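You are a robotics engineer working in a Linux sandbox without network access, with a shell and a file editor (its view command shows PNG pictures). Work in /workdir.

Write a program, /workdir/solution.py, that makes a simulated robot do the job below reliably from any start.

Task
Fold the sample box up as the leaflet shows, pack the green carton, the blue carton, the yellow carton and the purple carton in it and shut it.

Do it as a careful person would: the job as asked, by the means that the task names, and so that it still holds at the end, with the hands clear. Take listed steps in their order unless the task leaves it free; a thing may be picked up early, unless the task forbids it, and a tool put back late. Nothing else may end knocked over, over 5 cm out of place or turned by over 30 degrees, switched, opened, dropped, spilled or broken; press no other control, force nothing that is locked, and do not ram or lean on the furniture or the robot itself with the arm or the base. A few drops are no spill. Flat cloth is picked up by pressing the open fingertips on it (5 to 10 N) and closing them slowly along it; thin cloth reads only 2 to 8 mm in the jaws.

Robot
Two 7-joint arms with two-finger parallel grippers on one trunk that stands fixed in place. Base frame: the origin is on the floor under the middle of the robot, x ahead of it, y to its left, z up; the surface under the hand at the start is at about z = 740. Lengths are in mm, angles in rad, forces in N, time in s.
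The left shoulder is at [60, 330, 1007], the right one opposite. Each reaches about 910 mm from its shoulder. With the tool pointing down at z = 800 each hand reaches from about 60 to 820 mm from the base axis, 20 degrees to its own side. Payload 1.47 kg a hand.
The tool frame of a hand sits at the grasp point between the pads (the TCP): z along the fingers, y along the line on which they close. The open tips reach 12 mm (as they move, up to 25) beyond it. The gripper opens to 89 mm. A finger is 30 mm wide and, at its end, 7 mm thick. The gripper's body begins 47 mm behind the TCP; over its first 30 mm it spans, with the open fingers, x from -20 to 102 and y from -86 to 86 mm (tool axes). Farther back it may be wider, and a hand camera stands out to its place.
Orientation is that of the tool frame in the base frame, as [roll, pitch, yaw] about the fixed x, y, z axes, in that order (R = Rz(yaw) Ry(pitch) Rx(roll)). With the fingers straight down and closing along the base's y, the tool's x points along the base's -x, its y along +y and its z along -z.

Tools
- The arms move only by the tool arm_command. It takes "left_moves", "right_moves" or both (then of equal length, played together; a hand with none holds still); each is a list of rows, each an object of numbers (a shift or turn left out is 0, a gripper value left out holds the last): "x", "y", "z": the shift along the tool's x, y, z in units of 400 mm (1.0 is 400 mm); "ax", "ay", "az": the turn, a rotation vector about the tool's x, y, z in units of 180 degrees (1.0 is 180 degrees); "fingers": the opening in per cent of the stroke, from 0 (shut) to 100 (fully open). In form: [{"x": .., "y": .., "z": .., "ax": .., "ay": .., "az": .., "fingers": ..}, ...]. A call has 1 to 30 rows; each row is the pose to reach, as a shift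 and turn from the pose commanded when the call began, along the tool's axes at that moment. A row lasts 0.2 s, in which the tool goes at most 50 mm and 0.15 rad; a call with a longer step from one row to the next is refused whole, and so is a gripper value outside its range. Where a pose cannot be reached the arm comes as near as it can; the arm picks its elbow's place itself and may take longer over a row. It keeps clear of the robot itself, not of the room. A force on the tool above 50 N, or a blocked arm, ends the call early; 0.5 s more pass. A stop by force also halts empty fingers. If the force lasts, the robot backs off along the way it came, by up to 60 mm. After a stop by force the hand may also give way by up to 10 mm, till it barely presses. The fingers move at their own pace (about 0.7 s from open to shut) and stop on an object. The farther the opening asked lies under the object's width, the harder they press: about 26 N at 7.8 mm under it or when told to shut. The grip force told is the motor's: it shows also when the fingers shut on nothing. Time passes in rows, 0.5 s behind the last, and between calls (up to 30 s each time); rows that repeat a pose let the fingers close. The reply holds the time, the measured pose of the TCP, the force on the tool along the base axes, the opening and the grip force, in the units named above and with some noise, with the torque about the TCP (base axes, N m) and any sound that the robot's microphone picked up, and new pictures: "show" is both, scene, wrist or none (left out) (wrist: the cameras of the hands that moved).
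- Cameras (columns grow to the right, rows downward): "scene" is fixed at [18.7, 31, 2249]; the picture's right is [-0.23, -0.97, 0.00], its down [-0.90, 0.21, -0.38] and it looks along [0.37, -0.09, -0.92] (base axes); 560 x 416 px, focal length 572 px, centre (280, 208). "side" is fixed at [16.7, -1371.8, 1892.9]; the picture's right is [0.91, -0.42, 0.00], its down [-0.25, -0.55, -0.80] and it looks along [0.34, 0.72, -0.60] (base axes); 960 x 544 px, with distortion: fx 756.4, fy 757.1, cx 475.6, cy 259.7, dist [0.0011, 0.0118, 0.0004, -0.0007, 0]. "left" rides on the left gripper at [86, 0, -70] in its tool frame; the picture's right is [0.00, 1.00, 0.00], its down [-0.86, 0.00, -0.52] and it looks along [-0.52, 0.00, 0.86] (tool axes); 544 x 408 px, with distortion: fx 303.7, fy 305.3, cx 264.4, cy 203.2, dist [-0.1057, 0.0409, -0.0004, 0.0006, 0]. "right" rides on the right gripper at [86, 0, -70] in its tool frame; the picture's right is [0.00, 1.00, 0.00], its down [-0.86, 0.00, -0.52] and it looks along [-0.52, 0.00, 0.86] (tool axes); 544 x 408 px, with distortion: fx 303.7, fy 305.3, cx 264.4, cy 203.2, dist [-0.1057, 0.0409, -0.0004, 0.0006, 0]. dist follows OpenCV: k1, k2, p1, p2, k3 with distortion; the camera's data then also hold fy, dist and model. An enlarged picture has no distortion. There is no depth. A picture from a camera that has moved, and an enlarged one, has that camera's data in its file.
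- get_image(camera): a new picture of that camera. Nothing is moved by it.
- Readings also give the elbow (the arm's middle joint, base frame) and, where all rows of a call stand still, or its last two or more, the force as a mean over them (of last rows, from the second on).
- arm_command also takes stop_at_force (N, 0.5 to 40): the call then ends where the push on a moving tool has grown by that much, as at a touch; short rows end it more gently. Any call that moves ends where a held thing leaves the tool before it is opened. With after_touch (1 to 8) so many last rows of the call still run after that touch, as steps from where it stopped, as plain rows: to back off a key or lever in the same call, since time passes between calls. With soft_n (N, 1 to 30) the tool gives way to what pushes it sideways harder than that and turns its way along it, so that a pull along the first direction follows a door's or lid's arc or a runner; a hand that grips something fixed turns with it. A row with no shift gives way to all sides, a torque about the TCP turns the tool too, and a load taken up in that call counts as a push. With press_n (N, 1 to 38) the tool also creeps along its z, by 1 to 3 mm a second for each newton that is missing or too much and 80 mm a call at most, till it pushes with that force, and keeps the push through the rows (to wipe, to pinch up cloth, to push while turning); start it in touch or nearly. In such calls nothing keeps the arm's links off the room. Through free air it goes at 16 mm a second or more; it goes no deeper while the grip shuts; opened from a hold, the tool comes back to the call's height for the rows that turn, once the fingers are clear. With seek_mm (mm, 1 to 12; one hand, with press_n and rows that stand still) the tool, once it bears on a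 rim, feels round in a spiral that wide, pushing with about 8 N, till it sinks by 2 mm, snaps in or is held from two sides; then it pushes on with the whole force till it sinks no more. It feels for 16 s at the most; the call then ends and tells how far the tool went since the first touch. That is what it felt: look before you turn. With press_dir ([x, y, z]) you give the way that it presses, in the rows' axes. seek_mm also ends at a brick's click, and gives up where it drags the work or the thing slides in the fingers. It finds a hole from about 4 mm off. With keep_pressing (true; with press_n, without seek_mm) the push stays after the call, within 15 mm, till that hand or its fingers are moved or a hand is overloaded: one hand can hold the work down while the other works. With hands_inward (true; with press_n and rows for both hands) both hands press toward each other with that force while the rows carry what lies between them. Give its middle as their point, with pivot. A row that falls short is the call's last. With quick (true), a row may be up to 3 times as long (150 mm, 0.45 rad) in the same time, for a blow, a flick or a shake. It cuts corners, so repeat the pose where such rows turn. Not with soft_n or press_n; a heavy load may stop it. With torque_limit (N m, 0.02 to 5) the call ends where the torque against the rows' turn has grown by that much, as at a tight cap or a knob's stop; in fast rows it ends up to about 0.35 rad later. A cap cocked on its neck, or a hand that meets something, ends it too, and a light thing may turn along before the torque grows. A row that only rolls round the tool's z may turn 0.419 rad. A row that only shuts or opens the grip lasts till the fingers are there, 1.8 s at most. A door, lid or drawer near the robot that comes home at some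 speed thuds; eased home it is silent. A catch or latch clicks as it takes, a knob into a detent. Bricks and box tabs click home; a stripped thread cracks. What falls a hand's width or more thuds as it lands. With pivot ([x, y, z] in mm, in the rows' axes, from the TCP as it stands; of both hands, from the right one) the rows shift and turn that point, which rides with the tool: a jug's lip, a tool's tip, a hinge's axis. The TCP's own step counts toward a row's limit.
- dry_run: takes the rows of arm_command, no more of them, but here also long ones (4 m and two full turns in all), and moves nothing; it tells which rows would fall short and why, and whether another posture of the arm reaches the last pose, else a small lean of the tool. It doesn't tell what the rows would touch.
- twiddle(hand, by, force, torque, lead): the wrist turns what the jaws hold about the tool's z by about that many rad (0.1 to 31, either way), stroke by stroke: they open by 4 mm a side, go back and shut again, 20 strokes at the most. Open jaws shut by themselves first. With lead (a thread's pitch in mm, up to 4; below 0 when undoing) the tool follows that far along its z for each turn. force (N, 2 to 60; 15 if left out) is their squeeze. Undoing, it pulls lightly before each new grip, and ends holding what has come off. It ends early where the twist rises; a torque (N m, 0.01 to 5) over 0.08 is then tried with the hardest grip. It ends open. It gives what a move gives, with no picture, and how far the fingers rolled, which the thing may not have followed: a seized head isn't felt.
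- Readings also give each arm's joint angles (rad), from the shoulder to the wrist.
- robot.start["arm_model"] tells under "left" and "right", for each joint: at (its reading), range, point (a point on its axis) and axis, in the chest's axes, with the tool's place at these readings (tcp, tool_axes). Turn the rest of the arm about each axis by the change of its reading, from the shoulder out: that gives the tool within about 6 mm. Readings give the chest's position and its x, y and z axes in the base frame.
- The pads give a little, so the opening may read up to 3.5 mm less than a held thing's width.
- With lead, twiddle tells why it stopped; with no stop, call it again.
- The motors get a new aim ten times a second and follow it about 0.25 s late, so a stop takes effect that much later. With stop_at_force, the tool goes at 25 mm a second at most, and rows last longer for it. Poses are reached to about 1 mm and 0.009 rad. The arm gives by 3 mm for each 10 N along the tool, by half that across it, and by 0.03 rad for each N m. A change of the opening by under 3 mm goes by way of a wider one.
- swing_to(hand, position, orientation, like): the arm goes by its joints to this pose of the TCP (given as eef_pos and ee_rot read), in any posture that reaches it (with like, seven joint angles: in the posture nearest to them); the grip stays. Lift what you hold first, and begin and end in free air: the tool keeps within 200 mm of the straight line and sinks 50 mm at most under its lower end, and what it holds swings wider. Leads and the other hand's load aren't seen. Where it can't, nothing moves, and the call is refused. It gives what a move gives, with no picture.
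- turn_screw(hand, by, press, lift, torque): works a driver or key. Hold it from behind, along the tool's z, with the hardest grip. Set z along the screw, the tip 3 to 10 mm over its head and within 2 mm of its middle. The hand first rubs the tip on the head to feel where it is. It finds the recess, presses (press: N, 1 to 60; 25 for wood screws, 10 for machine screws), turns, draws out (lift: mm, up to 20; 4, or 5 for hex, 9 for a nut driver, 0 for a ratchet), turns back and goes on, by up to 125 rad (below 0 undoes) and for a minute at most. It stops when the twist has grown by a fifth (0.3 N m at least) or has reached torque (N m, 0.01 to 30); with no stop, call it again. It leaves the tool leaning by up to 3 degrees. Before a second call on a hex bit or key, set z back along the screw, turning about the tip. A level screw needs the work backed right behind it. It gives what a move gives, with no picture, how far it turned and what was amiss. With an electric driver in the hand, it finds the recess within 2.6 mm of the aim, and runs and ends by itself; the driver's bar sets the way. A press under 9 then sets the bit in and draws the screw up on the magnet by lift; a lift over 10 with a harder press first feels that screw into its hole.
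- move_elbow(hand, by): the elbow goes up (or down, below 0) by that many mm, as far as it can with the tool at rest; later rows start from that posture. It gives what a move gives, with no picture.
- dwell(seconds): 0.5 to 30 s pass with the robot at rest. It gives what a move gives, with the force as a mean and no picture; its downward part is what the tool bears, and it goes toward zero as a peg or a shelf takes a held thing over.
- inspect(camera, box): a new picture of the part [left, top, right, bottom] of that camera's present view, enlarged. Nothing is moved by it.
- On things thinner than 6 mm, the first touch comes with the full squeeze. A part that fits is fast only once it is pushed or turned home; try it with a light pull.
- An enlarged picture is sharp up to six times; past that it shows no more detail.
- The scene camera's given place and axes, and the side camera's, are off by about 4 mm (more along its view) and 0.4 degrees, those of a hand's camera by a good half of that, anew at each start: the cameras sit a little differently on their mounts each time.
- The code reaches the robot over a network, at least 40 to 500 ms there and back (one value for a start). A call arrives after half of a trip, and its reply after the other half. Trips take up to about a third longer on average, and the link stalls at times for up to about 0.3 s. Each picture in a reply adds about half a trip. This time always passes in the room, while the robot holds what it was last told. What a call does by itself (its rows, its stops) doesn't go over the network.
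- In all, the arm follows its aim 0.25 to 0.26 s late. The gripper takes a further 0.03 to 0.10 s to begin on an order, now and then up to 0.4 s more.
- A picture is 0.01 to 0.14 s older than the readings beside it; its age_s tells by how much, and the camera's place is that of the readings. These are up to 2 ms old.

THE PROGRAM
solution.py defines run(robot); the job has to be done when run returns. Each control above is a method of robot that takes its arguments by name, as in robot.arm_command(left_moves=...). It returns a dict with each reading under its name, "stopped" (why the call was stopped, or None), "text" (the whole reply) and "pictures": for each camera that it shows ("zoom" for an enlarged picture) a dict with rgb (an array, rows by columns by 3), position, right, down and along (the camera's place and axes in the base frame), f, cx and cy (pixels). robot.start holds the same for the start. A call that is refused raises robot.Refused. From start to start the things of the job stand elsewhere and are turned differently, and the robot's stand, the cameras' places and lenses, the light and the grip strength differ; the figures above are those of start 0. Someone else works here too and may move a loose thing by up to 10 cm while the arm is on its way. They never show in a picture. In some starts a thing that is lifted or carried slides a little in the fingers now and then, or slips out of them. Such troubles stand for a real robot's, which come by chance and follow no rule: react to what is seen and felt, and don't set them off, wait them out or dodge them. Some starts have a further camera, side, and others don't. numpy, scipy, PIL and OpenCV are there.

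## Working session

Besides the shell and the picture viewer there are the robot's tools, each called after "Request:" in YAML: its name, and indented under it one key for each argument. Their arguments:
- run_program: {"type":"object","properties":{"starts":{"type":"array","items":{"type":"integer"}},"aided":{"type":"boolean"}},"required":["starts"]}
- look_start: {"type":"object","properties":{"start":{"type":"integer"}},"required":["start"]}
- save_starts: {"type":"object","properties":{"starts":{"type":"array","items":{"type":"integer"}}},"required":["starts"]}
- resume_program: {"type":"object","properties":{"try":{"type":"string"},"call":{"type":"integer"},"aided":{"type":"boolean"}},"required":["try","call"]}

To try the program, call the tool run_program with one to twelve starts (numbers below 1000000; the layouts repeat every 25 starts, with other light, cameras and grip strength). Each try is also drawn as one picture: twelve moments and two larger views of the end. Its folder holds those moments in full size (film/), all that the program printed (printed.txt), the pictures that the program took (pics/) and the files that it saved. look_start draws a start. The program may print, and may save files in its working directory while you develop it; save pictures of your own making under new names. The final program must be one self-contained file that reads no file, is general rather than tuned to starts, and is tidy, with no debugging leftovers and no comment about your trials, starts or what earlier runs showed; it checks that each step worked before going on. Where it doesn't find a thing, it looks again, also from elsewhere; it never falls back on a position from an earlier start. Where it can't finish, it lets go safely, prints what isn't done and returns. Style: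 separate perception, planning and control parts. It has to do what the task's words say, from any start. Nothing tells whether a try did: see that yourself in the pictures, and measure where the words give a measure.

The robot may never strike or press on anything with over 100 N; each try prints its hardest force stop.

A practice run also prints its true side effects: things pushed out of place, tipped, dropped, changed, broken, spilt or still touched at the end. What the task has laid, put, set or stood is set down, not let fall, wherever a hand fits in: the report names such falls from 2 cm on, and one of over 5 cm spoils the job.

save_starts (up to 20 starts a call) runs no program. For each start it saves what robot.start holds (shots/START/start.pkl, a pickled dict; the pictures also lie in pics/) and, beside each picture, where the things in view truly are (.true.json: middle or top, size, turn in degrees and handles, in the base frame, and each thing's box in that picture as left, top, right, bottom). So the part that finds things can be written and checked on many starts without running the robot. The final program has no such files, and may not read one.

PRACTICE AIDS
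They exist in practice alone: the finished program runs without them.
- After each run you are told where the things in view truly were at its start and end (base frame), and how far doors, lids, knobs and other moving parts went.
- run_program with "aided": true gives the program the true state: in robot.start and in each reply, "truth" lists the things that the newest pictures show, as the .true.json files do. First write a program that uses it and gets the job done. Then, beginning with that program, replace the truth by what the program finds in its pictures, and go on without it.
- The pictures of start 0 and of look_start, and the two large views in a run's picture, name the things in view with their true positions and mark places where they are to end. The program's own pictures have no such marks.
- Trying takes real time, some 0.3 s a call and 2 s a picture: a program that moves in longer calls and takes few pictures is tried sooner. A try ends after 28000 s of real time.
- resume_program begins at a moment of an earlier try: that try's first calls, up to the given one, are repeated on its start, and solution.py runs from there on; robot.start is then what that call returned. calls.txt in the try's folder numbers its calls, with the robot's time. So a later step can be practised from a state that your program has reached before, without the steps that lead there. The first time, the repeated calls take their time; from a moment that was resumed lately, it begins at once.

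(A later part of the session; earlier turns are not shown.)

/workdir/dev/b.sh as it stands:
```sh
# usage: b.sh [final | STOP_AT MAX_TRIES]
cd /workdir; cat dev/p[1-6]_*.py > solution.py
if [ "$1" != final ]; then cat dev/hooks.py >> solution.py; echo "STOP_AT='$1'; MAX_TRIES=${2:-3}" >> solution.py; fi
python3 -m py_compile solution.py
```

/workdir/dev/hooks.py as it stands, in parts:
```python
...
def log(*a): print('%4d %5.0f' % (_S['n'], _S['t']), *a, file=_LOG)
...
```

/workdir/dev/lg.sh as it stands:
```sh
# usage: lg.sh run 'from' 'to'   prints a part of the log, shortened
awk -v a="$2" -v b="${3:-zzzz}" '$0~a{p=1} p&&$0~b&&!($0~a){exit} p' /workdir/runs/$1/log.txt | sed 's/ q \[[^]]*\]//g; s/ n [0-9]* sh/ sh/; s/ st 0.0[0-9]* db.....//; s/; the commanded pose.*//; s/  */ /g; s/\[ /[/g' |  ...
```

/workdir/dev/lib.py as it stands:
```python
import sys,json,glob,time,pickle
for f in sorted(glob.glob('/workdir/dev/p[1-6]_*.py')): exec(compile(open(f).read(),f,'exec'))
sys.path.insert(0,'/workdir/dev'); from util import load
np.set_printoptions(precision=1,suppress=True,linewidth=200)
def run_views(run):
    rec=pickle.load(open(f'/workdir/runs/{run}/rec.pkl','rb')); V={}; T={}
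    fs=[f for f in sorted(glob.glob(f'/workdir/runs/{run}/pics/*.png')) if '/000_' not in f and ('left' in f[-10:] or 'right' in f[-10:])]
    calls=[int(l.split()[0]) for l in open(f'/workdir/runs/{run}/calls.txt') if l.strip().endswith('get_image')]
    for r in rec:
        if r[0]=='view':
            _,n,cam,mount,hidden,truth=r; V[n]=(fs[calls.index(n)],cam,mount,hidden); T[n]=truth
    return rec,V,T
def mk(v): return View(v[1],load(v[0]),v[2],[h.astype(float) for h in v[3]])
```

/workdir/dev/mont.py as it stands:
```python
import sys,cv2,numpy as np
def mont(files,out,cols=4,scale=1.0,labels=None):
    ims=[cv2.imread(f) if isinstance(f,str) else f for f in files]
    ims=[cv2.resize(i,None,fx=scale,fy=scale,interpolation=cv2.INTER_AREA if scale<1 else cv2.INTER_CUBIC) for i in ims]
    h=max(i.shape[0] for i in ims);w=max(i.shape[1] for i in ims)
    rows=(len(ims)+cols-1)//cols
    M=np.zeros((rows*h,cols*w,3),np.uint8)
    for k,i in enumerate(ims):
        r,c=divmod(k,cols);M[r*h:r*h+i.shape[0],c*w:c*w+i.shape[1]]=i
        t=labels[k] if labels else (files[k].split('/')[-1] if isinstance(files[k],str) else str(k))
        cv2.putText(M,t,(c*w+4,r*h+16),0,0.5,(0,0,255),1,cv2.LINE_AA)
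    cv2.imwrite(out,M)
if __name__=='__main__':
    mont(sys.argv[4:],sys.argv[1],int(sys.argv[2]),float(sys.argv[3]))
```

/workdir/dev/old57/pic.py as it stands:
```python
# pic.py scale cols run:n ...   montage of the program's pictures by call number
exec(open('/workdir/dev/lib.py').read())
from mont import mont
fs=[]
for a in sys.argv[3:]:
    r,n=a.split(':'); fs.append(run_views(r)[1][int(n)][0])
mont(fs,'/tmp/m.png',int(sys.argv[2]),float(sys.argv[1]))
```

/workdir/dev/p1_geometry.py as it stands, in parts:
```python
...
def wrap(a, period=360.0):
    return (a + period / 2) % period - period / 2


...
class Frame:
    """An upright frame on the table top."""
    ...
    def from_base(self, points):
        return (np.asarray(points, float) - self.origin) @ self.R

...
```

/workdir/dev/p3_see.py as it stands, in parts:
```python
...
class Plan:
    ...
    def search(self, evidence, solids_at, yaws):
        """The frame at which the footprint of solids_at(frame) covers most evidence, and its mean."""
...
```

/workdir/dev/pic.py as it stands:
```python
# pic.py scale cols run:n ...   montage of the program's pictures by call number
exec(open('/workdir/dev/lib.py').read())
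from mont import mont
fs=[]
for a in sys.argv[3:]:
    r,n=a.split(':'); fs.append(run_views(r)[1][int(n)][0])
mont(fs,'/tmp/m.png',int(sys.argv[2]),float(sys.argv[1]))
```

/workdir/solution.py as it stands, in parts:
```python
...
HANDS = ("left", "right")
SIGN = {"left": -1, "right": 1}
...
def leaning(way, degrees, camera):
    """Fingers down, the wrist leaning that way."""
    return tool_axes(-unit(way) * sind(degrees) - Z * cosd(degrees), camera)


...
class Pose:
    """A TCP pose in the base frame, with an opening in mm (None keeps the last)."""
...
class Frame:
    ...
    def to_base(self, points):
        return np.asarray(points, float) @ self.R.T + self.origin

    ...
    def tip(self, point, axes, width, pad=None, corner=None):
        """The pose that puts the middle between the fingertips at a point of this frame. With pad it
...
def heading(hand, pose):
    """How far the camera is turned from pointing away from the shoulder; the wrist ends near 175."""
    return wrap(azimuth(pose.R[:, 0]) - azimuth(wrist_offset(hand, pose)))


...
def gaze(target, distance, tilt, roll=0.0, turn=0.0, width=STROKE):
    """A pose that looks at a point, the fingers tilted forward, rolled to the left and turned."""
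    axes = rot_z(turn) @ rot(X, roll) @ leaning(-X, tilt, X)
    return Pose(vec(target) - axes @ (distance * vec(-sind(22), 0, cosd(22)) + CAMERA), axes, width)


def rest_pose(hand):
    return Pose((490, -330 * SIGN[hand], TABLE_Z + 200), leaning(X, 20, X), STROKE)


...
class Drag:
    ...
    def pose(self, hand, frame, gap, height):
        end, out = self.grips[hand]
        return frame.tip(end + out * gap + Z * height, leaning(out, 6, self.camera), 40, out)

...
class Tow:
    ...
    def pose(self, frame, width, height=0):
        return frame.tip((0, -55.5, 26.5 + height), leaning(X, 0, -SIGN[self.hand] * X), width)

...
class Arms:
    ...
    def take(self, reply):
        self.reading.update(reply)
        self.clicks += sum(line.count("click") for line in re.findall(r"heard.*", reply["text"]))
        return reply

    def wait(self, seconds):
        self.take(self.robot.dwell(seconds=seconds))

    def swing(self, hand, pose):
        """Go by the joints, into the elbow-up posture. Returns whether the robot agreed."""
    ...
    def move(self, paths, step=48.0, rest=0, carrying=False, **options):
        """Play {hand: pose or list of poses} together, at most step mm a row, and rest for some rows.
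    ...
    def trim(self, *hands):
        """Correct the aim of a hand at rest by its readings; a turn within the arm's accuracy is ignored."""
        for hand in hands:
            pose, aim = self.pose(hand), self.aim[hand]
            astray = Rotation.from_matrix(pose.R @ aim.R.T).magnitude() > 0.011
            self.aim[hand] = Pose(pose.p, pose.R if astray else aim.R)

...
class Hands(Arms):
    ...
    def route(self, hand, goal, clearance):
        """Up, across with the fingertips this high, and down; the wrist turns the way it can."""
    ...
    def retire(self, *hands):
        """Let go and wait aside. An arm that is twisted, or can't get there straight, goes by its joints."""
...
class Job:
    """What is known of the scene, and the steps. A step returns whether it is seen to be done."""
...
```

```bash
cd /workdir; cat > /tmp/a.py <<'E'
exec(open('/workdir/dev/lib.py').read())
for run in ('057_start27','057_start32','057_start26','056_start43'):
    rec,V,T=run_views(run); ns=sorted(T)
    print(run)
    for n in ns[-3:]:
        t=T[n]
        if 'sample box' not in t: continue
        b=t['sample box']; B=Frame(b['centre'][0],b['centre'][1],b['yaw'])
        print(' ',n,'box',b['centre'],b['yaw'],b['tilt'],' '.join('%s %s %.0f;'%(k[:-7],B.from_base(v['centre']),wrap(v['yaw']-B.yaw-90,180)) for k,v in t.items() if 'carton' in k and k[:4] in('gree','blue','yell','purp')))
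        print('    ',' '.join('%s=%.0f'%(''.join(w[0] for w in k.split()),v['now']) for k,v in sorted(t.items()) if 'now' in v))
E
python3 /tmp/a.py; python3 dev/pic.py 1.5 2 057_start27:381 057_start27:386
```

```text
057_start27
  382 box [370.0, -20.0, 741.0] -95.0 0 green [-47.4  26.   13. ] 1; blue [-50.2 -22.5  13. ] 0; yellow [45.7 28.1 13. ] 1; purple [ 47.7 -17.9  13. ] 1;
     bw=10 fw=89 iw=86 l=15 lf=48 rbe=92 rfe=89 rlw=98 rs=91 wt=93
  386 box [370.0, -20.0, 741.0] -95.0 0 green [-47.4  26.   13. ] 1; blue [-50.2 -22.5  13. ] 0; yellow [45.7 28.1 13. ] 1; purple [ 47.7 -17.9  13. ] 1;
     bw=9 fw=89 iw=86 lfe=89 llw=102 ls=90 l=15 lf=48 rlw=98 wt=93
  408 box [366.0, -14.0, 741.0] -95.0 0 green [-49.2  11.8  13. ] 3; blue [-50.5 -30.5  13. ] 1; yellow [45.4 20.  13. ] 2; purple [ 48.1 -21.9  13. ] 2;
     bw=86 fw=89 iw=86 l=87 lf=88 rbe=91 rfe=89 rlw=98 rs=92 wt=92
057_start32
  317 box [482.0, -21.0, 741.0] -92.0 0 blue [-48.4 -17.7  13. ] 0; green [-46.   28.4  13. ] 0; purple [ 49.6 -16.3  13. ] 0; yellow [46.1 27.6 13. ] 1;
     bw=10 fw=89 iw=93 lbe=92 lfe=89 rbe=92 rfe=89 rlw=101 rs=90 wt=86
  321 box [482.0, -21.0, 741.0] -92.0 0 blue [-48.4 -17.7  13. ] 0; green [-46.   28.4  13. ] 0; purple [ 49.6 -16.3  13. ] 0; yellow [46.1 27.6 13. ] 1;
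     bw=10 fw=89 iw=93 lfe=89 llw=99 ls=90 l=14 lf=46 rlw=101 wt=86
  344 box [480.0, -20.0, 741.0] -92.0 0 blue [-48.4 -17.7  13. ] 0; green [-45.1  30.4  13. ] -1; purple [ 49.6 -16.3  13. ] 0; yellow [47.1 27.7 13. ] 0;
     bw=86 fw=89 iw=93 l=91 lf=87 rbe=92 rfe=89 rlw=101 rs=90 wt=86
057_start26
  276 box [438.0, -20.0, 741.0] -93.0 0 blue [-48.  -19.5  13. ] 1; purple [ 46.  -17.6  13. ] 1; green [-49.5  26.4  13. ] 1; yellow [45.6 28.4 13. ] 1;
     bw=10 fw=89 iw=90 lfe=89 l=15 rbe=92 rfe=89 rlw=102 rs=92 wt=88
  280 box [438.0, -20.0, 741.0] -93.0 0 blue [-48.  -19.5  13. ] 1; purple [ 46.  -17.6  13. ] 1; green [-49.5  26.4  13. ] 1; yellow [45.6 28.4 13. ] 1;
     bw=9 fw=89 iw=90 lfe=89 llw=97 ls=90 l=15 lf=44 rlw=102 wt=88
  304 box [434.0, -19.0, 741.0] -94.0 0 blue [-47.8 -19.4  13. ] 1; purple [ 46.4 -17.8  13. ] 1; green [-49.   26.6  13. ] 1; yellow [46.1 29.3 13. ] 1;
     bw=86 fw=89 iw=90 l=94 lf=85 rbe=92 rfe=89 rlw=102 rs=92 wt=88
056_start43
  301 box [438.0, -19.0, 741.0] -94.0 0 yellow [48.5 23.4 13. ] 1; green [-48.8  23.7  13. ] 0; purple [ 48.4 -17.7  13. ] 1; blue [-48.9 -17.5  13. ] 1;
     bw=11 fw=89 iw=90 lfe=89 l=16 rbe=91 rfe=89 rlw=102 rs=90 wt=89
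  305 box [438.0, -19.0, 741.0] -94.0 0 yellow [48.5 23.4 13. ] 1; green [-48.8  23.7  13. ] 0; purple [ 48.4 -17.7  13. ] 1; blue [-48.9 -17.5  13. ] 1;
     bw=9 fw=89 iw=90 lfe=89 llw=101 ls=90 l=16 lf=46 rlw=102 wt=89
  335 box [434.0, -18.0, 741.0] -94.0 0 yellow [49.5 23.5 13. ] 0; green [-47.8  24.7  13. ] 0; purple [ 49.3 -17.6  13. ] 1; blue [-47.9 -17.4  13. ] 1;
     bw=86 fw=89 iw=90 l=92 lf=87 rbe=91 rfe=89 rlw=102 rs=90 wt=89Traceback (most recent call last):
  File "/workdir/dev/pic.py", line 6, in <module>
    r,n=a.split(':'); fs.append(run_views(r)[1][int(n)][0])
                                ~~~~~~~~~~~~~~~^^^^^^^^
KeyError: 381
```

```bash
cd /workdir; python3 dev/pic.py 1.5 2 057_start27:382 057_start27:386;  W=200 sh dev/lg.sh 057_start27 'STEP fold_side left 0' 'STEP fold_front'
```

```text
 105 262 STEP fold_side left 0
 106 266 . retire/release L tip [-33.2 -0. 15.8] F [-0.1 0.4 0.2] w 0.1 g 19
 107 269 . hold_floor/retire L tip [-345.9 117.9 192.7] F [-0.1 -0.1 0. ] w 88.6 g 0
 108 272 . hold/travel R tip [36.4 -0.1 40.7] F [-0.3 0. 0.3] w 0.0 g 17
 109 274 . hold/travel R tip [34.6 -0.6 12.8] F [-0.5 -0.7 -0.9] w 0.0 g 17
 110 277 . hold_floor/hold R tip [33.5 -0.7 3.2] F [2.1 -5.4 25.9] w 0.0 g 17
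 111 278 . hold/bear R tip [33.6 -0.6 3.2] F [-0.2 -4.8 22. ] w 0.0 g 17
 112 282 . sight/travel L tip [-66.7 33.9 250. ] F [-0.2 0.2 0.1] w 88.6 g 0 (r F [-1.2 -5. 22.9])
 113 282 SEE ok at 373 -17 -89.6 moved [0.6 0.3 0. ] err [-1.2 -0.3 0.3] sh 0.79 
 114 286 . pry/travel L tip [-126.8 0. 38.3] F [-0.2 -0.9 0.1] w 44.6 g 0 (r F [-0.1 -4.3 22.7])
 115 288 . pry/travel L tip [-127.7 -0.6 12.3] F [0. 0. -0.7] w 44.6 g 0 (r F [-0.2 -4.9 22.7])
 116 292 . pry/push_edge L tip [-108.6 0.7 5.7] F [-2.8 0.3 5.1] w 45.3 g 2 (r F [0.4 -3.9 22.6])
 117 297 . fold_up/pry L tip [-112.3 -1. 30.8] F [0.4 0.4 0.4] w 44.5 g 0 (r F [0.8 -3.6 23. ])
 118 303 . fold_up/fold_over L tip [-55.9 0.7 8.1] F [0.9 0.7 0.4] w 44.5 g 0 (r F [-0.2 -3.3 22. ])
 119 310 . fold_over/wait dwell (r F [1. -3.9 22.4])
 120 313 . fold_up/fold_over L tip [-113.6 -0.3 77. ] F [0.6 0.3 -0.3] w 44.5 g 0 (r F [0.6 -4.1 23.3])
 121 315 . sight/travel L tip [-69. 32.2 245.9] F [0.1 0.7 -0.1] w 89.0 g 0 (r F [0.3 -4.2 22.6])
 122 315 SEE ok at 374 -17 -89.4 moved [0.6 0.2 0.1] err [-1.5 -0.3 0.1] sh 0.79 ls=16/0 lbe=-2/? lfe=-5/?
 122 315 NOT DONE fold_side left
 122 315 STEP fold_side left 1
 123 319 . pry/travel L tip [-127.2 0.9 41.6] F [0.1 0.8 -0.7] w 44.9 g 0 (r F [1.1 -4. 22.5])
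 124 322 . pry/travel L tip [-125.7 -0.7 13.1] F [0.3 -0.2 -0.1] w 44.9 g 0 (r F [0.6 -2.9 21.1])
 125 325 . pry/push_edge L tip [-106.5 -0.1 6.2] F [-5. -2.8 6.9] w 55.5 g 6 (r F [3.5 -2.4 23.2])
 126 331 . fold_up/pry L tip [-112.9 -0.7 31.9] F [-0.8 0.1 -0.1] w 44.9 g 0 (r F [3.6 -1.9 23. ])
 127 336 . fold_up/fold_over L tip [-53.7 -0.2 9.7] F [0.2 0.5 0.1] w 44.9 g 0 (r F [3.1 -2.7 22.6])
 128 343 . fold_over/wait dwell (r F [3.6 -2.4 22. ])
 129 346 . fold_up/fold_over L tip [-112.1 -1.1 77.6] F [0.1 0.4 0. ] w 44.9 g 0 (r F [3.4 -2.3 21.8])
 130 349 . sight/travel L tip [-63.2 31.5 250.1] F [-0.8 0.4 -0.6] w 89.0 g 0 (r F [3.3 -1.6 22.4])
 131 349 SEE ok at 375 -18 -89.6 moved [0.8 -1.2 -0.1] err [-2.2 -0.4 -0.1] sh 0.76 ls=28/0 lbe=-4/? lfe=-7/?
 131 349 NOT DONE fold_side left
 132 352 . retire/release R tip [33.5 -1.6 14. ] F [0. 0.3 0.6] w 0.0 g 17
 133 356 . look_round/retire L tip [-350.2 117. 188. ] F [-0.1 -0.6 -0.6] w 89.0 g 0 R tip [312.1 111.1 190.9] F [0.4 0.5 -1. ] w 88.7 g 0
 134 360 . survey/travel L tip [-283.2 -5.3 412.2] F [-0.4 -0.1 -0.6] w 89.0 g 0 R tip [242. -11.3 412. ] F [0.1 0.2 -0.3] w 88.7 g 0
 137 364 . survey/travel L tip [-296.6 117.3 410.2] F [0.1 0.3 -0.2] w 89.0 g 0 R tip [261.5 113. 409.3] F [-0.7 1. 0.3] w 88.7 g 0
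 139 364 FIND purple ('437 -398 16', array([0.2, 2.1, 0.6]), (750.0, 0))
 139 364 FIND yellow ('613 -256 1', array([-0.1, 1.9, 0.7]), (750.0, 0))
 139 364 FIND blue ('450 254 116', array([0.1, 0.6, 0.3]), (750.0, 0))
 139 364 FIND green ('347 239 1', array([0. , 0.2, 0.7]), (750.0, 0))
 139 364 STEP fold_side left 2
 140 370 . hold_floor/retire L tip [-344.6 113.1 185.3] F [-0.6 -0.6 0.1] w 89.0 g 0
 141 374 . hold/travel R tip [36.3 -4. 41.4] F [0.3 -0.8 0.4] w 0.0 g 17
 142 376 . hold/travel R tip [34.1 1.5 15.3] F [-0.2 -0.6 1.1] w 0.0 g 17
 143 379 . hold_floor/hold R tip [34.1 2. 3.3] F [0.3 -0.3 18. ] w 0.0 g 17
 144 380 . hold/bear R tip [34.1 2. 3.2] F [1. -2.1 28. ] w 0.0 g 17
 145 384 . sight/travel L tip [-65.7 29.7 249.1] F [0.8 -0.3 -0.1] w 89.0 g 0 (r F [0.9 -3.2 27.7])
 146 384 SEE ok at 374 -18 -89.6 moved [-0.1 0.2 -0. ] err [-1.6 -0.5 -0.3] sh 0.75 ls=28/0
 147 387 . fold_over/travel L tip [-131.2 1.4 42.7] F [-0.6 0.4 -0.2] w 44.5 g 0 (r F [1. -3. 28.])
 148 393 . fold_up/fold_over L tip [-55.8 -0.6 16.2] F [-11.2 -4.6 23.7] w 48.6 g 8 (r F [1.7 -3.6 27.2])
 149 400 . fold_over/wait dwell (l F [-8.2 -1.6 17.1]) (r F [1.9 -2.8 27.4])
 150 404 . fold_up/fold_over L tip [-108.5 -2.1 72.7] F [-0.3 0.3 -1. ] w 45.2 g 0 (r F [2.4 -3.3 28.9])
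 151 406 . sight/travel L tip [-62. 32.4 246.1] F [1.6 -0.1 0.2] w 88.5 g 0 (r F [1.7 -2.7 27.4])
 152 406 SEE ok at 375 -20 -89.4 moved [0.6 -1.9 0.2] err [-0.9 0. -0. ] sh 0.83 ls=95/94 lbe=-43/? lfe=-45/?
 152 406 STEP fold_ears left 0
 153 410 . fold_ear/travel L tip [-167.4 38.1 38. ] F [-0.3 -0.1 0.1] w 32.3 g 0 (r F [2.2 -2.8 27.9])
 154 413 . fold_ear/travel L tip [-161.9 36.9 9.7] F [0.1 0.4 -0.1] w 32.3 g 0 (r F [2.6 -2.2 28. ])
 155 418 . fold_ears/fold_ear L tip [-90. 24.4 9.3] F [-0.5 1.5 2. ] w 32.7 g 1 (r F [1.2 -2.1 27.3])
 156 421 . fold_ears/fold_ear L tip [-100.6 24.6 9.7] F [-2.7 -0.7 0.2] w 11.1 g 2 (r F [2. -1.3 26.7])
 157 423 . fold_ears/fold_ear L tip [-90.3 25.7 9.1] F [-3.4 0.6 0.8] w 32.5 g 2 (r F [0.6 -1.8 27. ])
 158 425 . fold_ears/fold_ear L tip [-88.3 26.3 25.8] F [-0.7 0.5 2.2] w 32.5 g 1 (r F [0.6 -0.6 3.4])
 158 425 ! stopped in row 3 (right hand): the force on the tool passed its limit at 50 N (the readings are from after the stop)
 158 425 SETBACK stopped in row 3 (right hand): the force on the tool passed its limit at 50 N (the readings are from after the stop)
 159 426 . back_off L tip [-88.5 26.2 27. ] F [-0.2 0.1 0.1] w 44.7 g 0 (r F [0.2 -0. 3.6])
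 160 429 . back_off L tip [-88. 23.5 86.9] F [-0.4 0.4 -0.4] w 44.7 g 0 (r F [1.3 -0.7 3.9])
 161 430 . back_off/release R tip [33. -2.6 13.5] F [-0. -0.5 -0.3] w 0.0 g 0
 162 432 . back_off R tip [32.8 -2.2 13.3] F [1.4 -0. 0.1] w 11.9 g 0
 163 434 . back_off R tip [33.2 -1.4 90.4] F [-0.3 -0.3 -0.9] w 11.9 g 0
 164 437 . back_off/retire L tip [-348.2 115. 186.5] F [0.3 0.4 -0.2] w 88.8 g 0 R tip [311.8 108.3 192.1] F [0. 0.5 -0.6] w 88.5 g 0
 165 440 . survey/travel L tip [-190.2 42.8 409.7] F [0.5 0.6 0.3] w 88.8 g 0 R tip [142.7 41.5 413.5] F [-0.4 0.3 0.7] w 88.5 g 0
 168 444 . survey/travel L tip [-187.3 167.6 398.4] F [-1.1 0.1 0.2] w 88.8 g 0 R tip [155.3 162.4 395.8] F [-0.3 -0.4 0.3] w 88.5 g 0
 170 444 FIND purple ('438 -399 16', array([0.8, 1.4, 1.3]), (750.0, 0))
 170 444 FIND yellow ('614 -257 -0', array([0.8, 0.9, -0.4]), (750.0, 0))
 170 444 FIND blue ('450 253 117', array([0.1, -0. , 0.8]), (750.0, 0))
 170 444 FIND green ('347 239 0', array([-0. , -0.2, 0.3]), (750.0, 0))
 170 444 STEP fold_ears left 1
 171 450 . hold_floor/retire L tip [-349.4 117.3 189.6] F [-1.1 0.1 0.1] w 88.8 g 0
 172 454 . hold/travel R tip [40.5 -2.1 41.2] F [-0.8 0. 0.3] w 0.0 g 18
 173 456 . hold/travel R tip [33.1 1.1 14. ] F [0.7 0.3 0.2] w 0.0 g 18
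 174 459 . hold_floor/hold R tip [33.3 2.7 3.1] F [0.5 -4.5 22.2] w 0.0 g 19
 175 460 . hold/bear R tip [33.3 2.7 3.2] F [0.4 -3.7 21.5] w 0.0 g 18
 176 464 . sight/travel L tip [-66.7 34.3 244.1] F [0.8 -0.3 0.2] w 88.8 g 0 (r F [0.3 -3.1 21.4])
 177 464 SEE ok at 374 -20 -89.5 moved [-1.5 0.1 -0.2] err [-0.9 -0.4 -0. ] sh 0.74 lbe=-43/93
 178 467 . fold_ear/travel L tip [-165.3 36.3 43.2] F [0. 1.1 0.3] w 32.4 g 0 (r F [-0.7 -2.1 19.8])
 179 470 . fold_ear/travel L tip [-163.5 37.5 8.3] F [0.7 -0.6 0.4] w 32.4 g 0 (r F [0.2 -2.8 21.1])
 180 475 . fold_ears/fold_ear L tip [-92.7 25.3 6.1] F [0.2 -0.6 -0.2] w 32.4 g 0 (r F [0.5 -2.4 20.1])
 181 478 . fold_ears/fold_ear L tip [-103.2 26.5 7.8] F [0.5 0.7 -0.8] w 10.6 g 0 (r F [-0. -2.1 20. ])
 182 480 . fold_ears/fold_ear L tip [-93.9 25.5 7.5] F [0.1 0.3 0.8] w 32.4 g 0 (r F [0.8 -1.7 20.7])
 183 482 . fold_ears/fold_ear L tip [-92.8 25.4 58.1] F [0.6 -0.2 0.1] w 32.1 g 0 (r F [0.9 -1.4 20.8])
 184 484 . fold_ear/travel L tip [-165.3 -39.8 36.8] F [0. 0. 0.1] w 32.1 g 0 (r F [0.3 -3. 21.4])
 185 486 . fold_ear/travel L tip [-163.9 -36.9 11.6] F [-0.1 0. 0.1] w 32.1 g 0 (r F [-0.5 -0.8 20.5])
 186 492 . fold_ears/fold_ear L tip [-92.4 -24.1 12. ] F [0.6 1. -0.1] w 32.4 g 0 (r F [0.6 -2.7 21.9])
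 187 494 . fold_ears/fold_ear L tip [-102.6 -24.7 12. ] F [-0. -0.7 0.2] w 10.8 g 0 (r F [0.3 -2.3 20.8])
 188 496 . fold_ears/fold_ear L tip [-92. -24.7 12. ] F [0.4 -0.8 -0.2] w 31.5 g 0 (r F [-0.4 -1.7 19.9])
 189 498 . fold_ears/fold_ear L tip [-92. -24.3 62.7] F [-0.7 0.6 -1.1] w 31.5 g 0 (r F [0.4 -2.4 22.3])
 190 501 . sight/travel L tip [-65.4 37.8 248.9] F [-0.3 0. -0.2] w 88.7 g 0 (r F [0.4 -1.5 20.9])
 191 501 SEE ok at 374 -20 -89.4 moved [0.5 -0.6 0.2] err [-0.4 0.1 0.1] sh 0.79 lbe=91/98
 191 501 STEP fold_ears right 0
 192 504 . retire/release R tip [33.5 2. 14.7] F [-0.5 -0.1 0.2] w 0.0 g 19
 193 507 . hold_floor/retire R tip [308.4 109.4 188.9] F [0. 0.1 0.3] w 88.8 g 0
 194 511 . hold/travel L tip [-36.3 16.2 42.8] F [0.5 -0.6 0. ] w 0.0 g 17
 195 513 . hold/travel L tip [-33.8 19.8 13.3] F [0.5 0.5 -0.6] w 0.0 g 17
 196 515 . hold_floor/hold L tip [-33. 20.6 3.2] F [-3.4 -4.5 23.5] w 0.0 g 18
 197 517 . hold/bear L tip [-33.1 20.6 3.1] F [-2.6 -3. 22.8] w 0.0 g 17
 198 520 . sight/travel (l F [-2.2 -3.3 21.9]) R tip [61.1 31.4 247.3] F [-0.3 0.2 -0.6] w 88.8 g 0
 199 520 SEE ok at 375 -21 -89.5 moved [0.7 -0.6 -0.1] err [-0.7 -0.2 0.1] sh 0.79 lbe=91/98
 200 524 . fold_ear/travel (l F [-3.3 -2.9 21.4]) R tip [164.9 40.2 42.4] F [-0.7 -0.2 -0.5] w 32.3 g 0
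 201 526 . fold_ear/travel (l F [-2.4 -2.5 23. ]) R tip [165.2 37.6 6.6] F [-0.1 -0.6 0.9] w 32.3 g 0
 202 532 . fold_ears/fold_ear (l F [-1.9 -3.3 22.6]) R tip [95.6 25.1 7.1] F [-0.5 0.7 0.4] w 32.3 g 0
 203 534 . fold_ears/fold_ear (l F [-1.9 -1.8 22.1]) R tip [106.2 24.7 7.5] F [-1.5 -0.7 -0.3] w 11.5 g 0
 204 536 . fold_ears/fold_ear (l F [-2.1 -2.2 21. ]) R tip [95. 26.6 7.6] F [1.1 -0.4 -0.3] w 31.9 g 0
 205 538 . fold_ears/fold_ear (l F [-2.1 -2.7 21.2]) R tip [94.4 24. 59. ] F [0.6 0.3 0.1] w 31.9 g 0
 206 540 . fold_ear/travel (l F [-1.6 -2.8 22.2]) R tip [165.7 -40. 37.3] F [0.2 0.1 0.3] w 31.9 g 0
 207 542 . fold_ear/travel (l F [-1.3 -3.5 22.1]) R tip [165.5 -37.2 9.2] F [-0.1 -0.2 0.9] w 31.9 g 0
 208 547 . fold_ears/fold_ear (l F [-2.1 -2.2 22.3]) R tip [94. -24.1 9.8] F [-0.7 -0.1 0.6] w 32.5 g 0
 209 550 . fold_ears/fold_ear (l F [-2. -2.1 21.6]) R tip [104.6 -25.8 9.6] F [-0.2 0.2 0.2] w 10.7 g 0
 210 552 . fold_ears/fold_ear (l F [-1. -1.6 21.7]) R tip [93.6 -24.8 9.6] F [-1. 0.2 0.4] w 32.0 g 1
 211 554 . fold_ears/fold_ear (l F [-0.9 -1.2 20.6]) R tip [93.3 -25.1 60.8] F [0.4 -0.1 -0.1] w 32.0 g 0
 212 556 . sight/travel (l F [-1.5 -2.5 21.2]) R tip [66. 35.4 246.7] F [0.9 0.3 -0.1] w 88.3 g 0
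 213 556 SEE ok at 376 -21 -89.5 moved [1.1 0.3 -0. ] err [-1.2 -0.2 -0.3] sh 0.78 lbe=91/98
```

View /tmp/m.png

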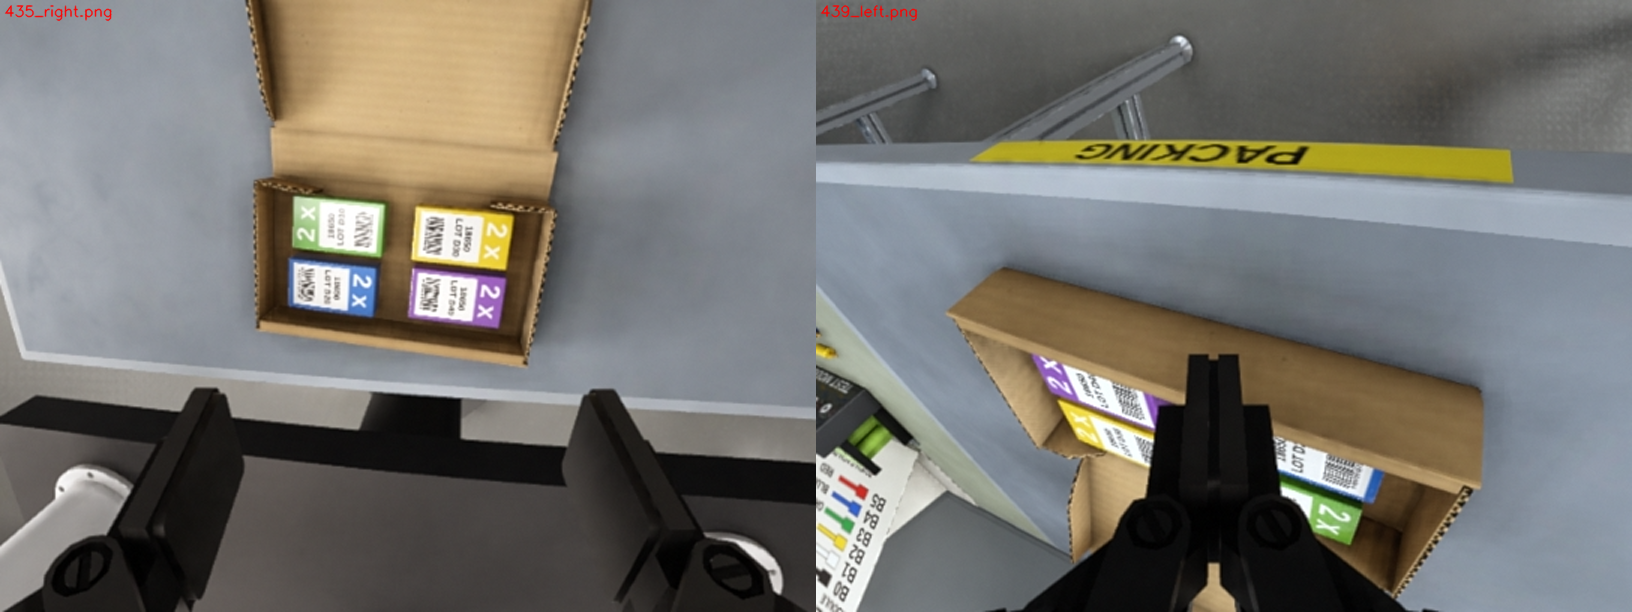

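```bash
cd /workdir; grep -n -A12 'def travel' dev/old56/p5_control.py; cat > /tmp/a.py <<'E'
import re,glob,numpy as np
for pre in ('056','057'):
    Z=[]
    for r in sorted(glob.glob('/workdir/runs/%s*'%pre)):
        L=open(r+'/log.txt').read().split('\n')
        z=[]
        for i,l in enumerate(L):
            if 'push_edge' in l:
                m=re.search(r'([LR]) tip \[([^\]]*)\] F \[([^\]]*)\]',l); z.append('%s%.1f/%.0f'%(m[1],float(m[2].split()[2]),float(m[3].split()[2])))
        print(r[-11:],' '.join(z))
E
python3 /tmp/a.py
```

```text
195:    def travel(self, goals, clearance=110, carrying=False):
196-        self.move({h: self.route(h, goal, clearance) for h, goal in goals.items()}, rest=1, carrying=carrying)
197-        if any(np.linalg.norm(self.pose(h).p - goal.p) > 12 for h, goal in goals.items()):
198-            raise Setback("a hand did not get where it was sent")
199-        self.trim(*goals)
200-
201-    def resting(self, hand):
202-        return np.linalg.norm(self.aim[hand].p - rest_pose(hand).p) < 20
203-
204-    def retire(self, *hands):
205-        """Let go and wait aside. An arm that is twisted, or can't get there straight, goes by its joints."""
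206-        for hand in hands:
207-            self.release(hand)
056_start13 R2.7/5 L2.6/8 R3.1/0 R2.6/2 L2.6/3
056_start14 R2.7/7 L2.9/1 R3.4/-0 R2.6/6 L2.7/6
056_start15 R2.6/4 L2.7/4 R3.4/-0 R4.3/0 R2.7/5 L2.5/7
056_start17 R2.5/7 L2.7/7 R3.0/1 R2.5/2 L2.7/4
056_start22 R2.6/7 L2.7/7 R4.8/0 R2.7/3 L2.6/4
056_start23 R2.6/4 L2.6/4 R3.6/-0 R2.8/3 L2.6/4
/056_start3 R2.7/5 L2.6/6 R3.1/1 R2.6/5 L2.3/7
056_start30 R3.0/4 L2.8/8 R3.2/2 R2.6/4 L2.9/3
056_start34 R2.9/7 L2.5/5 R2.8/0 R2.7/5 L2.5/7
056_start43 R2.8/0 R3.0/5 L2.8/9 R3.3/0 R3.0/4 L2.7/4
056_start44 R2.8/4 L2.6/7
056_start49 R2.7/6 L2.7/3 R3.1/-0 R2.6/3 L2.9/4
057_start17 R2.7/8 L2.4/8 R2.9/1 R3.1/2 R4.4/0 R2.7/6 L2.7/4
057_start22 R2.7/5 L2.8/8 R3.3/1 R2.6/6 L2.3/8
057_start25 R2.6/2 L2.7/7 R4.6/-0 R2.6/4 L2.9/3
057_start26 R2.9/2 L2.8/4 R3.5/0 R2.6/3 L2.9/2
057_start27 R3.3/3 L5.7/5 L6.2/7 R2.8/1 R4.1/1 R2.8/2 L2.7/6
057_start29 R2.3/10 L2.7/5 R3.1/-0 R2.6/6 L2.7/5
057_start31 R2.8/6 L2.9/4 R2.9/0 R3.1/2 L2.7/5
057_start32 R2.5/6 L2.6/5 R4.5/0 R2.7/3 L2.7/2
057_start33 R2.7/5 L2.8/3 R3.2/0 R2.6/4 L2.9/5
057_start35 R2.8/3 L2.8/2 R6.1/-0 R4.9/-0 R3.0/-0 R2.6/8 L2.6/3
057_start36 R2.8/6 L5.9/4 L2.6/9 R5.2/-0 R3.3/0 R2.7/4 L2.6/4
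057_start44 R2.6/7 L2.4/7 R4.0/0 R3.0/2 R2.6/7 L2.5/7
```

```bash
cd /workdir; cat > /tmp/a.py <<'E'
import re,glob,numpy as np
for r in sorted(glob.glob('/workdir/runs/057*')):
    L=[l for l in open(r+'/log.txt').read().split('\n') if ' tip ' in l]
    z=[]
    for i,l in enumerate(L):
        if 'push_edge' in l:
            g=lambda l: [float(v) for v in re.search(r'([LR]) tip \[([^\]]*)\]',l)[2].split()]
            z.append('%.1f>%.1f>%.1f'%(g(L[i-2])[2],g(L[i-1])[2],g(l)[2]))
    print(r[-11:],' '.join(z))
E
python3 /tmp/a.py
```

```text
057_start17 43.1>9.1>2.7 42.8>10.4>2.4 40.3>9.5>2.9 41.4>11.9>3.1 40.9>12.6>4.4 40.3>11.5>2.7 41.0>10.8>2.7
057_start22 41.8>10.7>2.7 39.2>8.1>2.8 40.6>10.9>3.3 41.1>10.4>2.6 43.8>8.3>2.3
057_start25 40.4>11.3>2.6 40.3>10.6>2.7 41.8>11.2>4.6 40.8>11.0>2.6 39.9>10.8>2.9
057_start26 39.5>11.3>2.9 40.3>10.5>2.8 41.9>9.8>3.5 40.8>10.3>2.6 39.8>10.9>2.9
057_start27 39.8>12.2>3.3 38.3>12.3>5.7 41.6>13.1>6.2 45.0>9.4>2.8 42.0>11.6>4.1 39.5>11.9>2.8 40.2>10.8>2.7
057_start29 41.7>8.8>2.3 40.3>10.8>2.7 41.7>11.6>3.1 41.8>10.0>2.6 41.8>10.2>2.7
057_start31 40.3>9.5>2.8 40.0>11.0>2.9 43.0>10.7>2.9 39.8>12.5>3.1 40.2>10.7>2.7
057_start32 41.3>8.7>2.5 41.4>11.1>2.6 42.1>10.8>4.5 41.9>10.0>2.7 39.5>12.1>2.7
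057_start33 40.2>10.1>2.7 39.8>11.5>2.8 41.1>9.9>3.2 41.6>9.5>2.6 40.6>10.5>2.9
057_start35 41.8>11.2>2.8 38.8>11.4>2.8 40.3>12.5>6.1 39.6>11.4>4.9 41.8>11.4>3.0 42.8>8.4>2.6 40.0>11.8>2.6
057_start36 39.1>11.2>2.8 40.8>12.7>5.9 43.4>8.3>2.6 40.0>12.5>5.2 41.7>10.4>3.3 40.2>11.6>2.7 40.6>10.7>2.6
057_start44 41.7>9.9>2.6 39.1>9.5>2.4 41.1>12.4>4.0 43.2>8.9>3.0 41.3>8.8>2.6 42.3>9.1>2.5
```

```bash
cd /workdir; sh dev/b.sh '' 3; cat >> solution.py <<'E'
def run(robot):
    job=Job(robot); h=job.hands
    for hand in HANDS*2:
        ready = Pose((380, -330 * SIGN[hand], 1100), leaning(-X, 17, X))
        if abs(heading(hand, h.pose(hand))) > 30 or np.linalg.norm(h.pose(hand).p - ready.p) > 20: h.swing(hand, ready)
    h.retire(*HANDS)
    B=Frame(450,-20,-90)
    for hand in HANDS:
        s=SIGN[hand]
        for goal in (gaze(B.to_base((0,47,0)),360,15,s*15), B.tip((s*150,0,60),leaning(s*X,6,Y),45), gaze(B.to_base((0,47,0)),360,15,s*15), B.tip((s*50,-100,62),leaning(-Y,28,-s*X),50), rest_pose(hand)):
            h.move({hand:h.route(hand,goal,110)},rest=1)
            P=[h.pose(hand).p]
            for k in range(4):
                h.take(robot.get_image(camera=hand)) if k==0 else h.wait(0.5); P.append(h.pose(hand).p)
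            print(hand[0],'goal err',P[-1]-goal.p,'settling',[round(float(np.linalg.norm(p-P[-1])),1) for p in P[:-1]])
            h.trim(hand)
E
```

```text
(no output)
```

Request:
run_program:
  starts: [27]

```text
start 27: the program ran to its end; ended at 95 s after 53 calls; force stops 0; side effects: none; picture: runs/059_start27/film.png
truly, at the start (base frame, mm): sample box middle [499.0, 14.0, 742.0], turned -168.0 degrees; green carton middle [355.0, 225.0, 750.0], turned -40.0 degrees; sample box inside top [500.0, 12.0, 743.0], turned -168.0 degrees; blue carton middle [450.0, 253.0, 750.0], turned -64.0 degrees; yellow carton middle [604.0, -256.0, 750.0], turned -156.0 degrees; purple carton middle [437.0, -400.0, 750.0], turned -165.0 degrees; sample box right lid wing middle [418.0, -157.0, 742.0], turned to 0.0 degrees (shut 90.0, open 0.0); sample box inner wall middle [475.0, 130.0, 742.0], turned to 0.0 degrees (shut 90.0, open 0.0); sample box wall top middle [479.0, 110.0, 742.0], turned to 0.0 degrees (shut 90.0, open 0.0); sample box front wall middle [483.0, 89.0, 742.0], turned to -0.0 degrees (shut 90.0, open 0.0); sample box right back ear middle [394.0, -86.0, 742.0], turned to 0.0 degrees (shut 90.0, open 0.0); sample box lid flap middle [544.0, -197.0, 742.0], turned to -0.0 degrees (shut 90.0, open 0.0); sample box right front ear middle [362.0, 64.0, 742.0], turned to -0.0 degrees (shut 90.0, open 0.0); sample box lid middle [530.0, -131.0, 742.0], turned to 0.0 degrees (shut 90.0, open 0.0); sample box back wall middle [515.0, -61.0, 742.0], turned to -0.0 degrees (shut 90.0, open 0.0); sample box right side middle [378.0, -12.0, 742.0], turned to -0.0 degrees (shut 90.0, open 0.0)
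truly, at the end (base frame, mm): sample box middle [499.0, 14.0, 742.0], turned -168.0 degrees; green carton middle [355.0, 225.0, 750.0], turned -40.0 degrees; sample box inside top [500.0, 12.0, 743.0], turned -168.0 degrees; blue carton middle [450.0, 253.0, 750.0], turned -64.0 degrees; yellow carton middle [604.0, -256.0, 750.0], turned -156.0 degrees; purple carton middle [437.0, -400.0, 750.0], turned -165.0 degrees; sample box lid flap middle [544.0, -197.0, 742.0], turned to -0.0 degrees (shut 90.0, open 0.0); sample box right lid wing middle [418.0, -157.0, 742.0], turned to 0.0 degrees (shut 90.0, open 0.0); sample box inner wall middle [475.0, 130.0, 742.0], turned to 0.0 degrees (shut 90.0, open 0.0); sample box lid middle [530.0, -131.0, 742.0], turned to 0.0 degrees (shut 90.0, open 0.0); sample box wall top middle [479.0, 110.0, 742.0], turned to 0.0 degrees (shut 90.0, open 0.0); black plug middle [414.0, -532.0, 746.0], turned 177.0 degrees; blue plug middle [451.0, -544.0, 746.0], turned 177.0 degrees; yellow plug middle [488.0, -556.0, 746.0], turned 177.0 degrees; green plug middle [377.0, -532.0, 746.0], turned 177.0 degrees; sample box front wall middle [483.0, 89.0, 742.0], turned to -0.0 degrees (shut 90.0, open 0.0)
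truly, parts that move: sample box right lid wing turns from 90 (shut) to 0 (open) degrees: 0 at the start, 0 to 0 on the way, 0 at the end; sample box inner wall turns from 90 (shut) to 0 (open) degrees: 0 at the start, 0 to 0 on the way, 0 at the end; sample box wall top turns from 90 (shut) to 0 (open) degrees: 0 at the start, 0 to 0 on the way, 0 at the end; sample box front wall turns from 90 (shut) to 0 (open) degrees: -0 at the start, -0 to -0 on the way, -0 at the end; sample box right back ear turns from 90 (shut) to 0 (open) degrees: 0 at the start, 0 to 0 on the way, 0 at the end; sample box lid flap turns from 90 (shut) to 0 (open) degrees: -0 at the start, -0 to -0 on the way, -0 at the end; sample box right front ear turns from 90 (shut) to 0 (open) degrees: -0 at the start, -0 to -0 on the way, -0 at the end; sample box lid turns from 90 (shut) to 0 (open) degrees: 0 at the start, 0 to 0 on the way, 0 at the end
l goal err [-1.6 -1.5 -0.9] settling [0.2, 0.2, 0.0, 0.0]
l goal err [-0.2  1.9  1.2] settling [0.5, 0.5, 0.0, 0.0]
l goal err [1.5 1.6 0.7] settling [0.1, 0.1, 0.0, 0.0]
l goal err [-1.6 -1.5  0.1] settling [0.2, 0.2, 0.1, 0.1]
l goal err [ 1.9 -2.1 -2.7] settling [0.1, 0.1, 0.0, 0.0]
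r goal err [1.3 1.  5.3] settling [0.3, 0.3, 0.0, 0.0]
r goal err [-0.3 -1.8 -5.5] settling [0.1, 0.1, 0.0, 0.0]
r goal err [-3.5  2.3  2.9] settling [0.3, 0.3, 0.0, 0.0]
r goal err [ 0.9 -2.5 -2.4] settling [0.4, 0.4, 0.0, 0.0]
r goal err [2.9 0.7 0. ] settling [0.2, 0.2, 0.0, 0.1]
```

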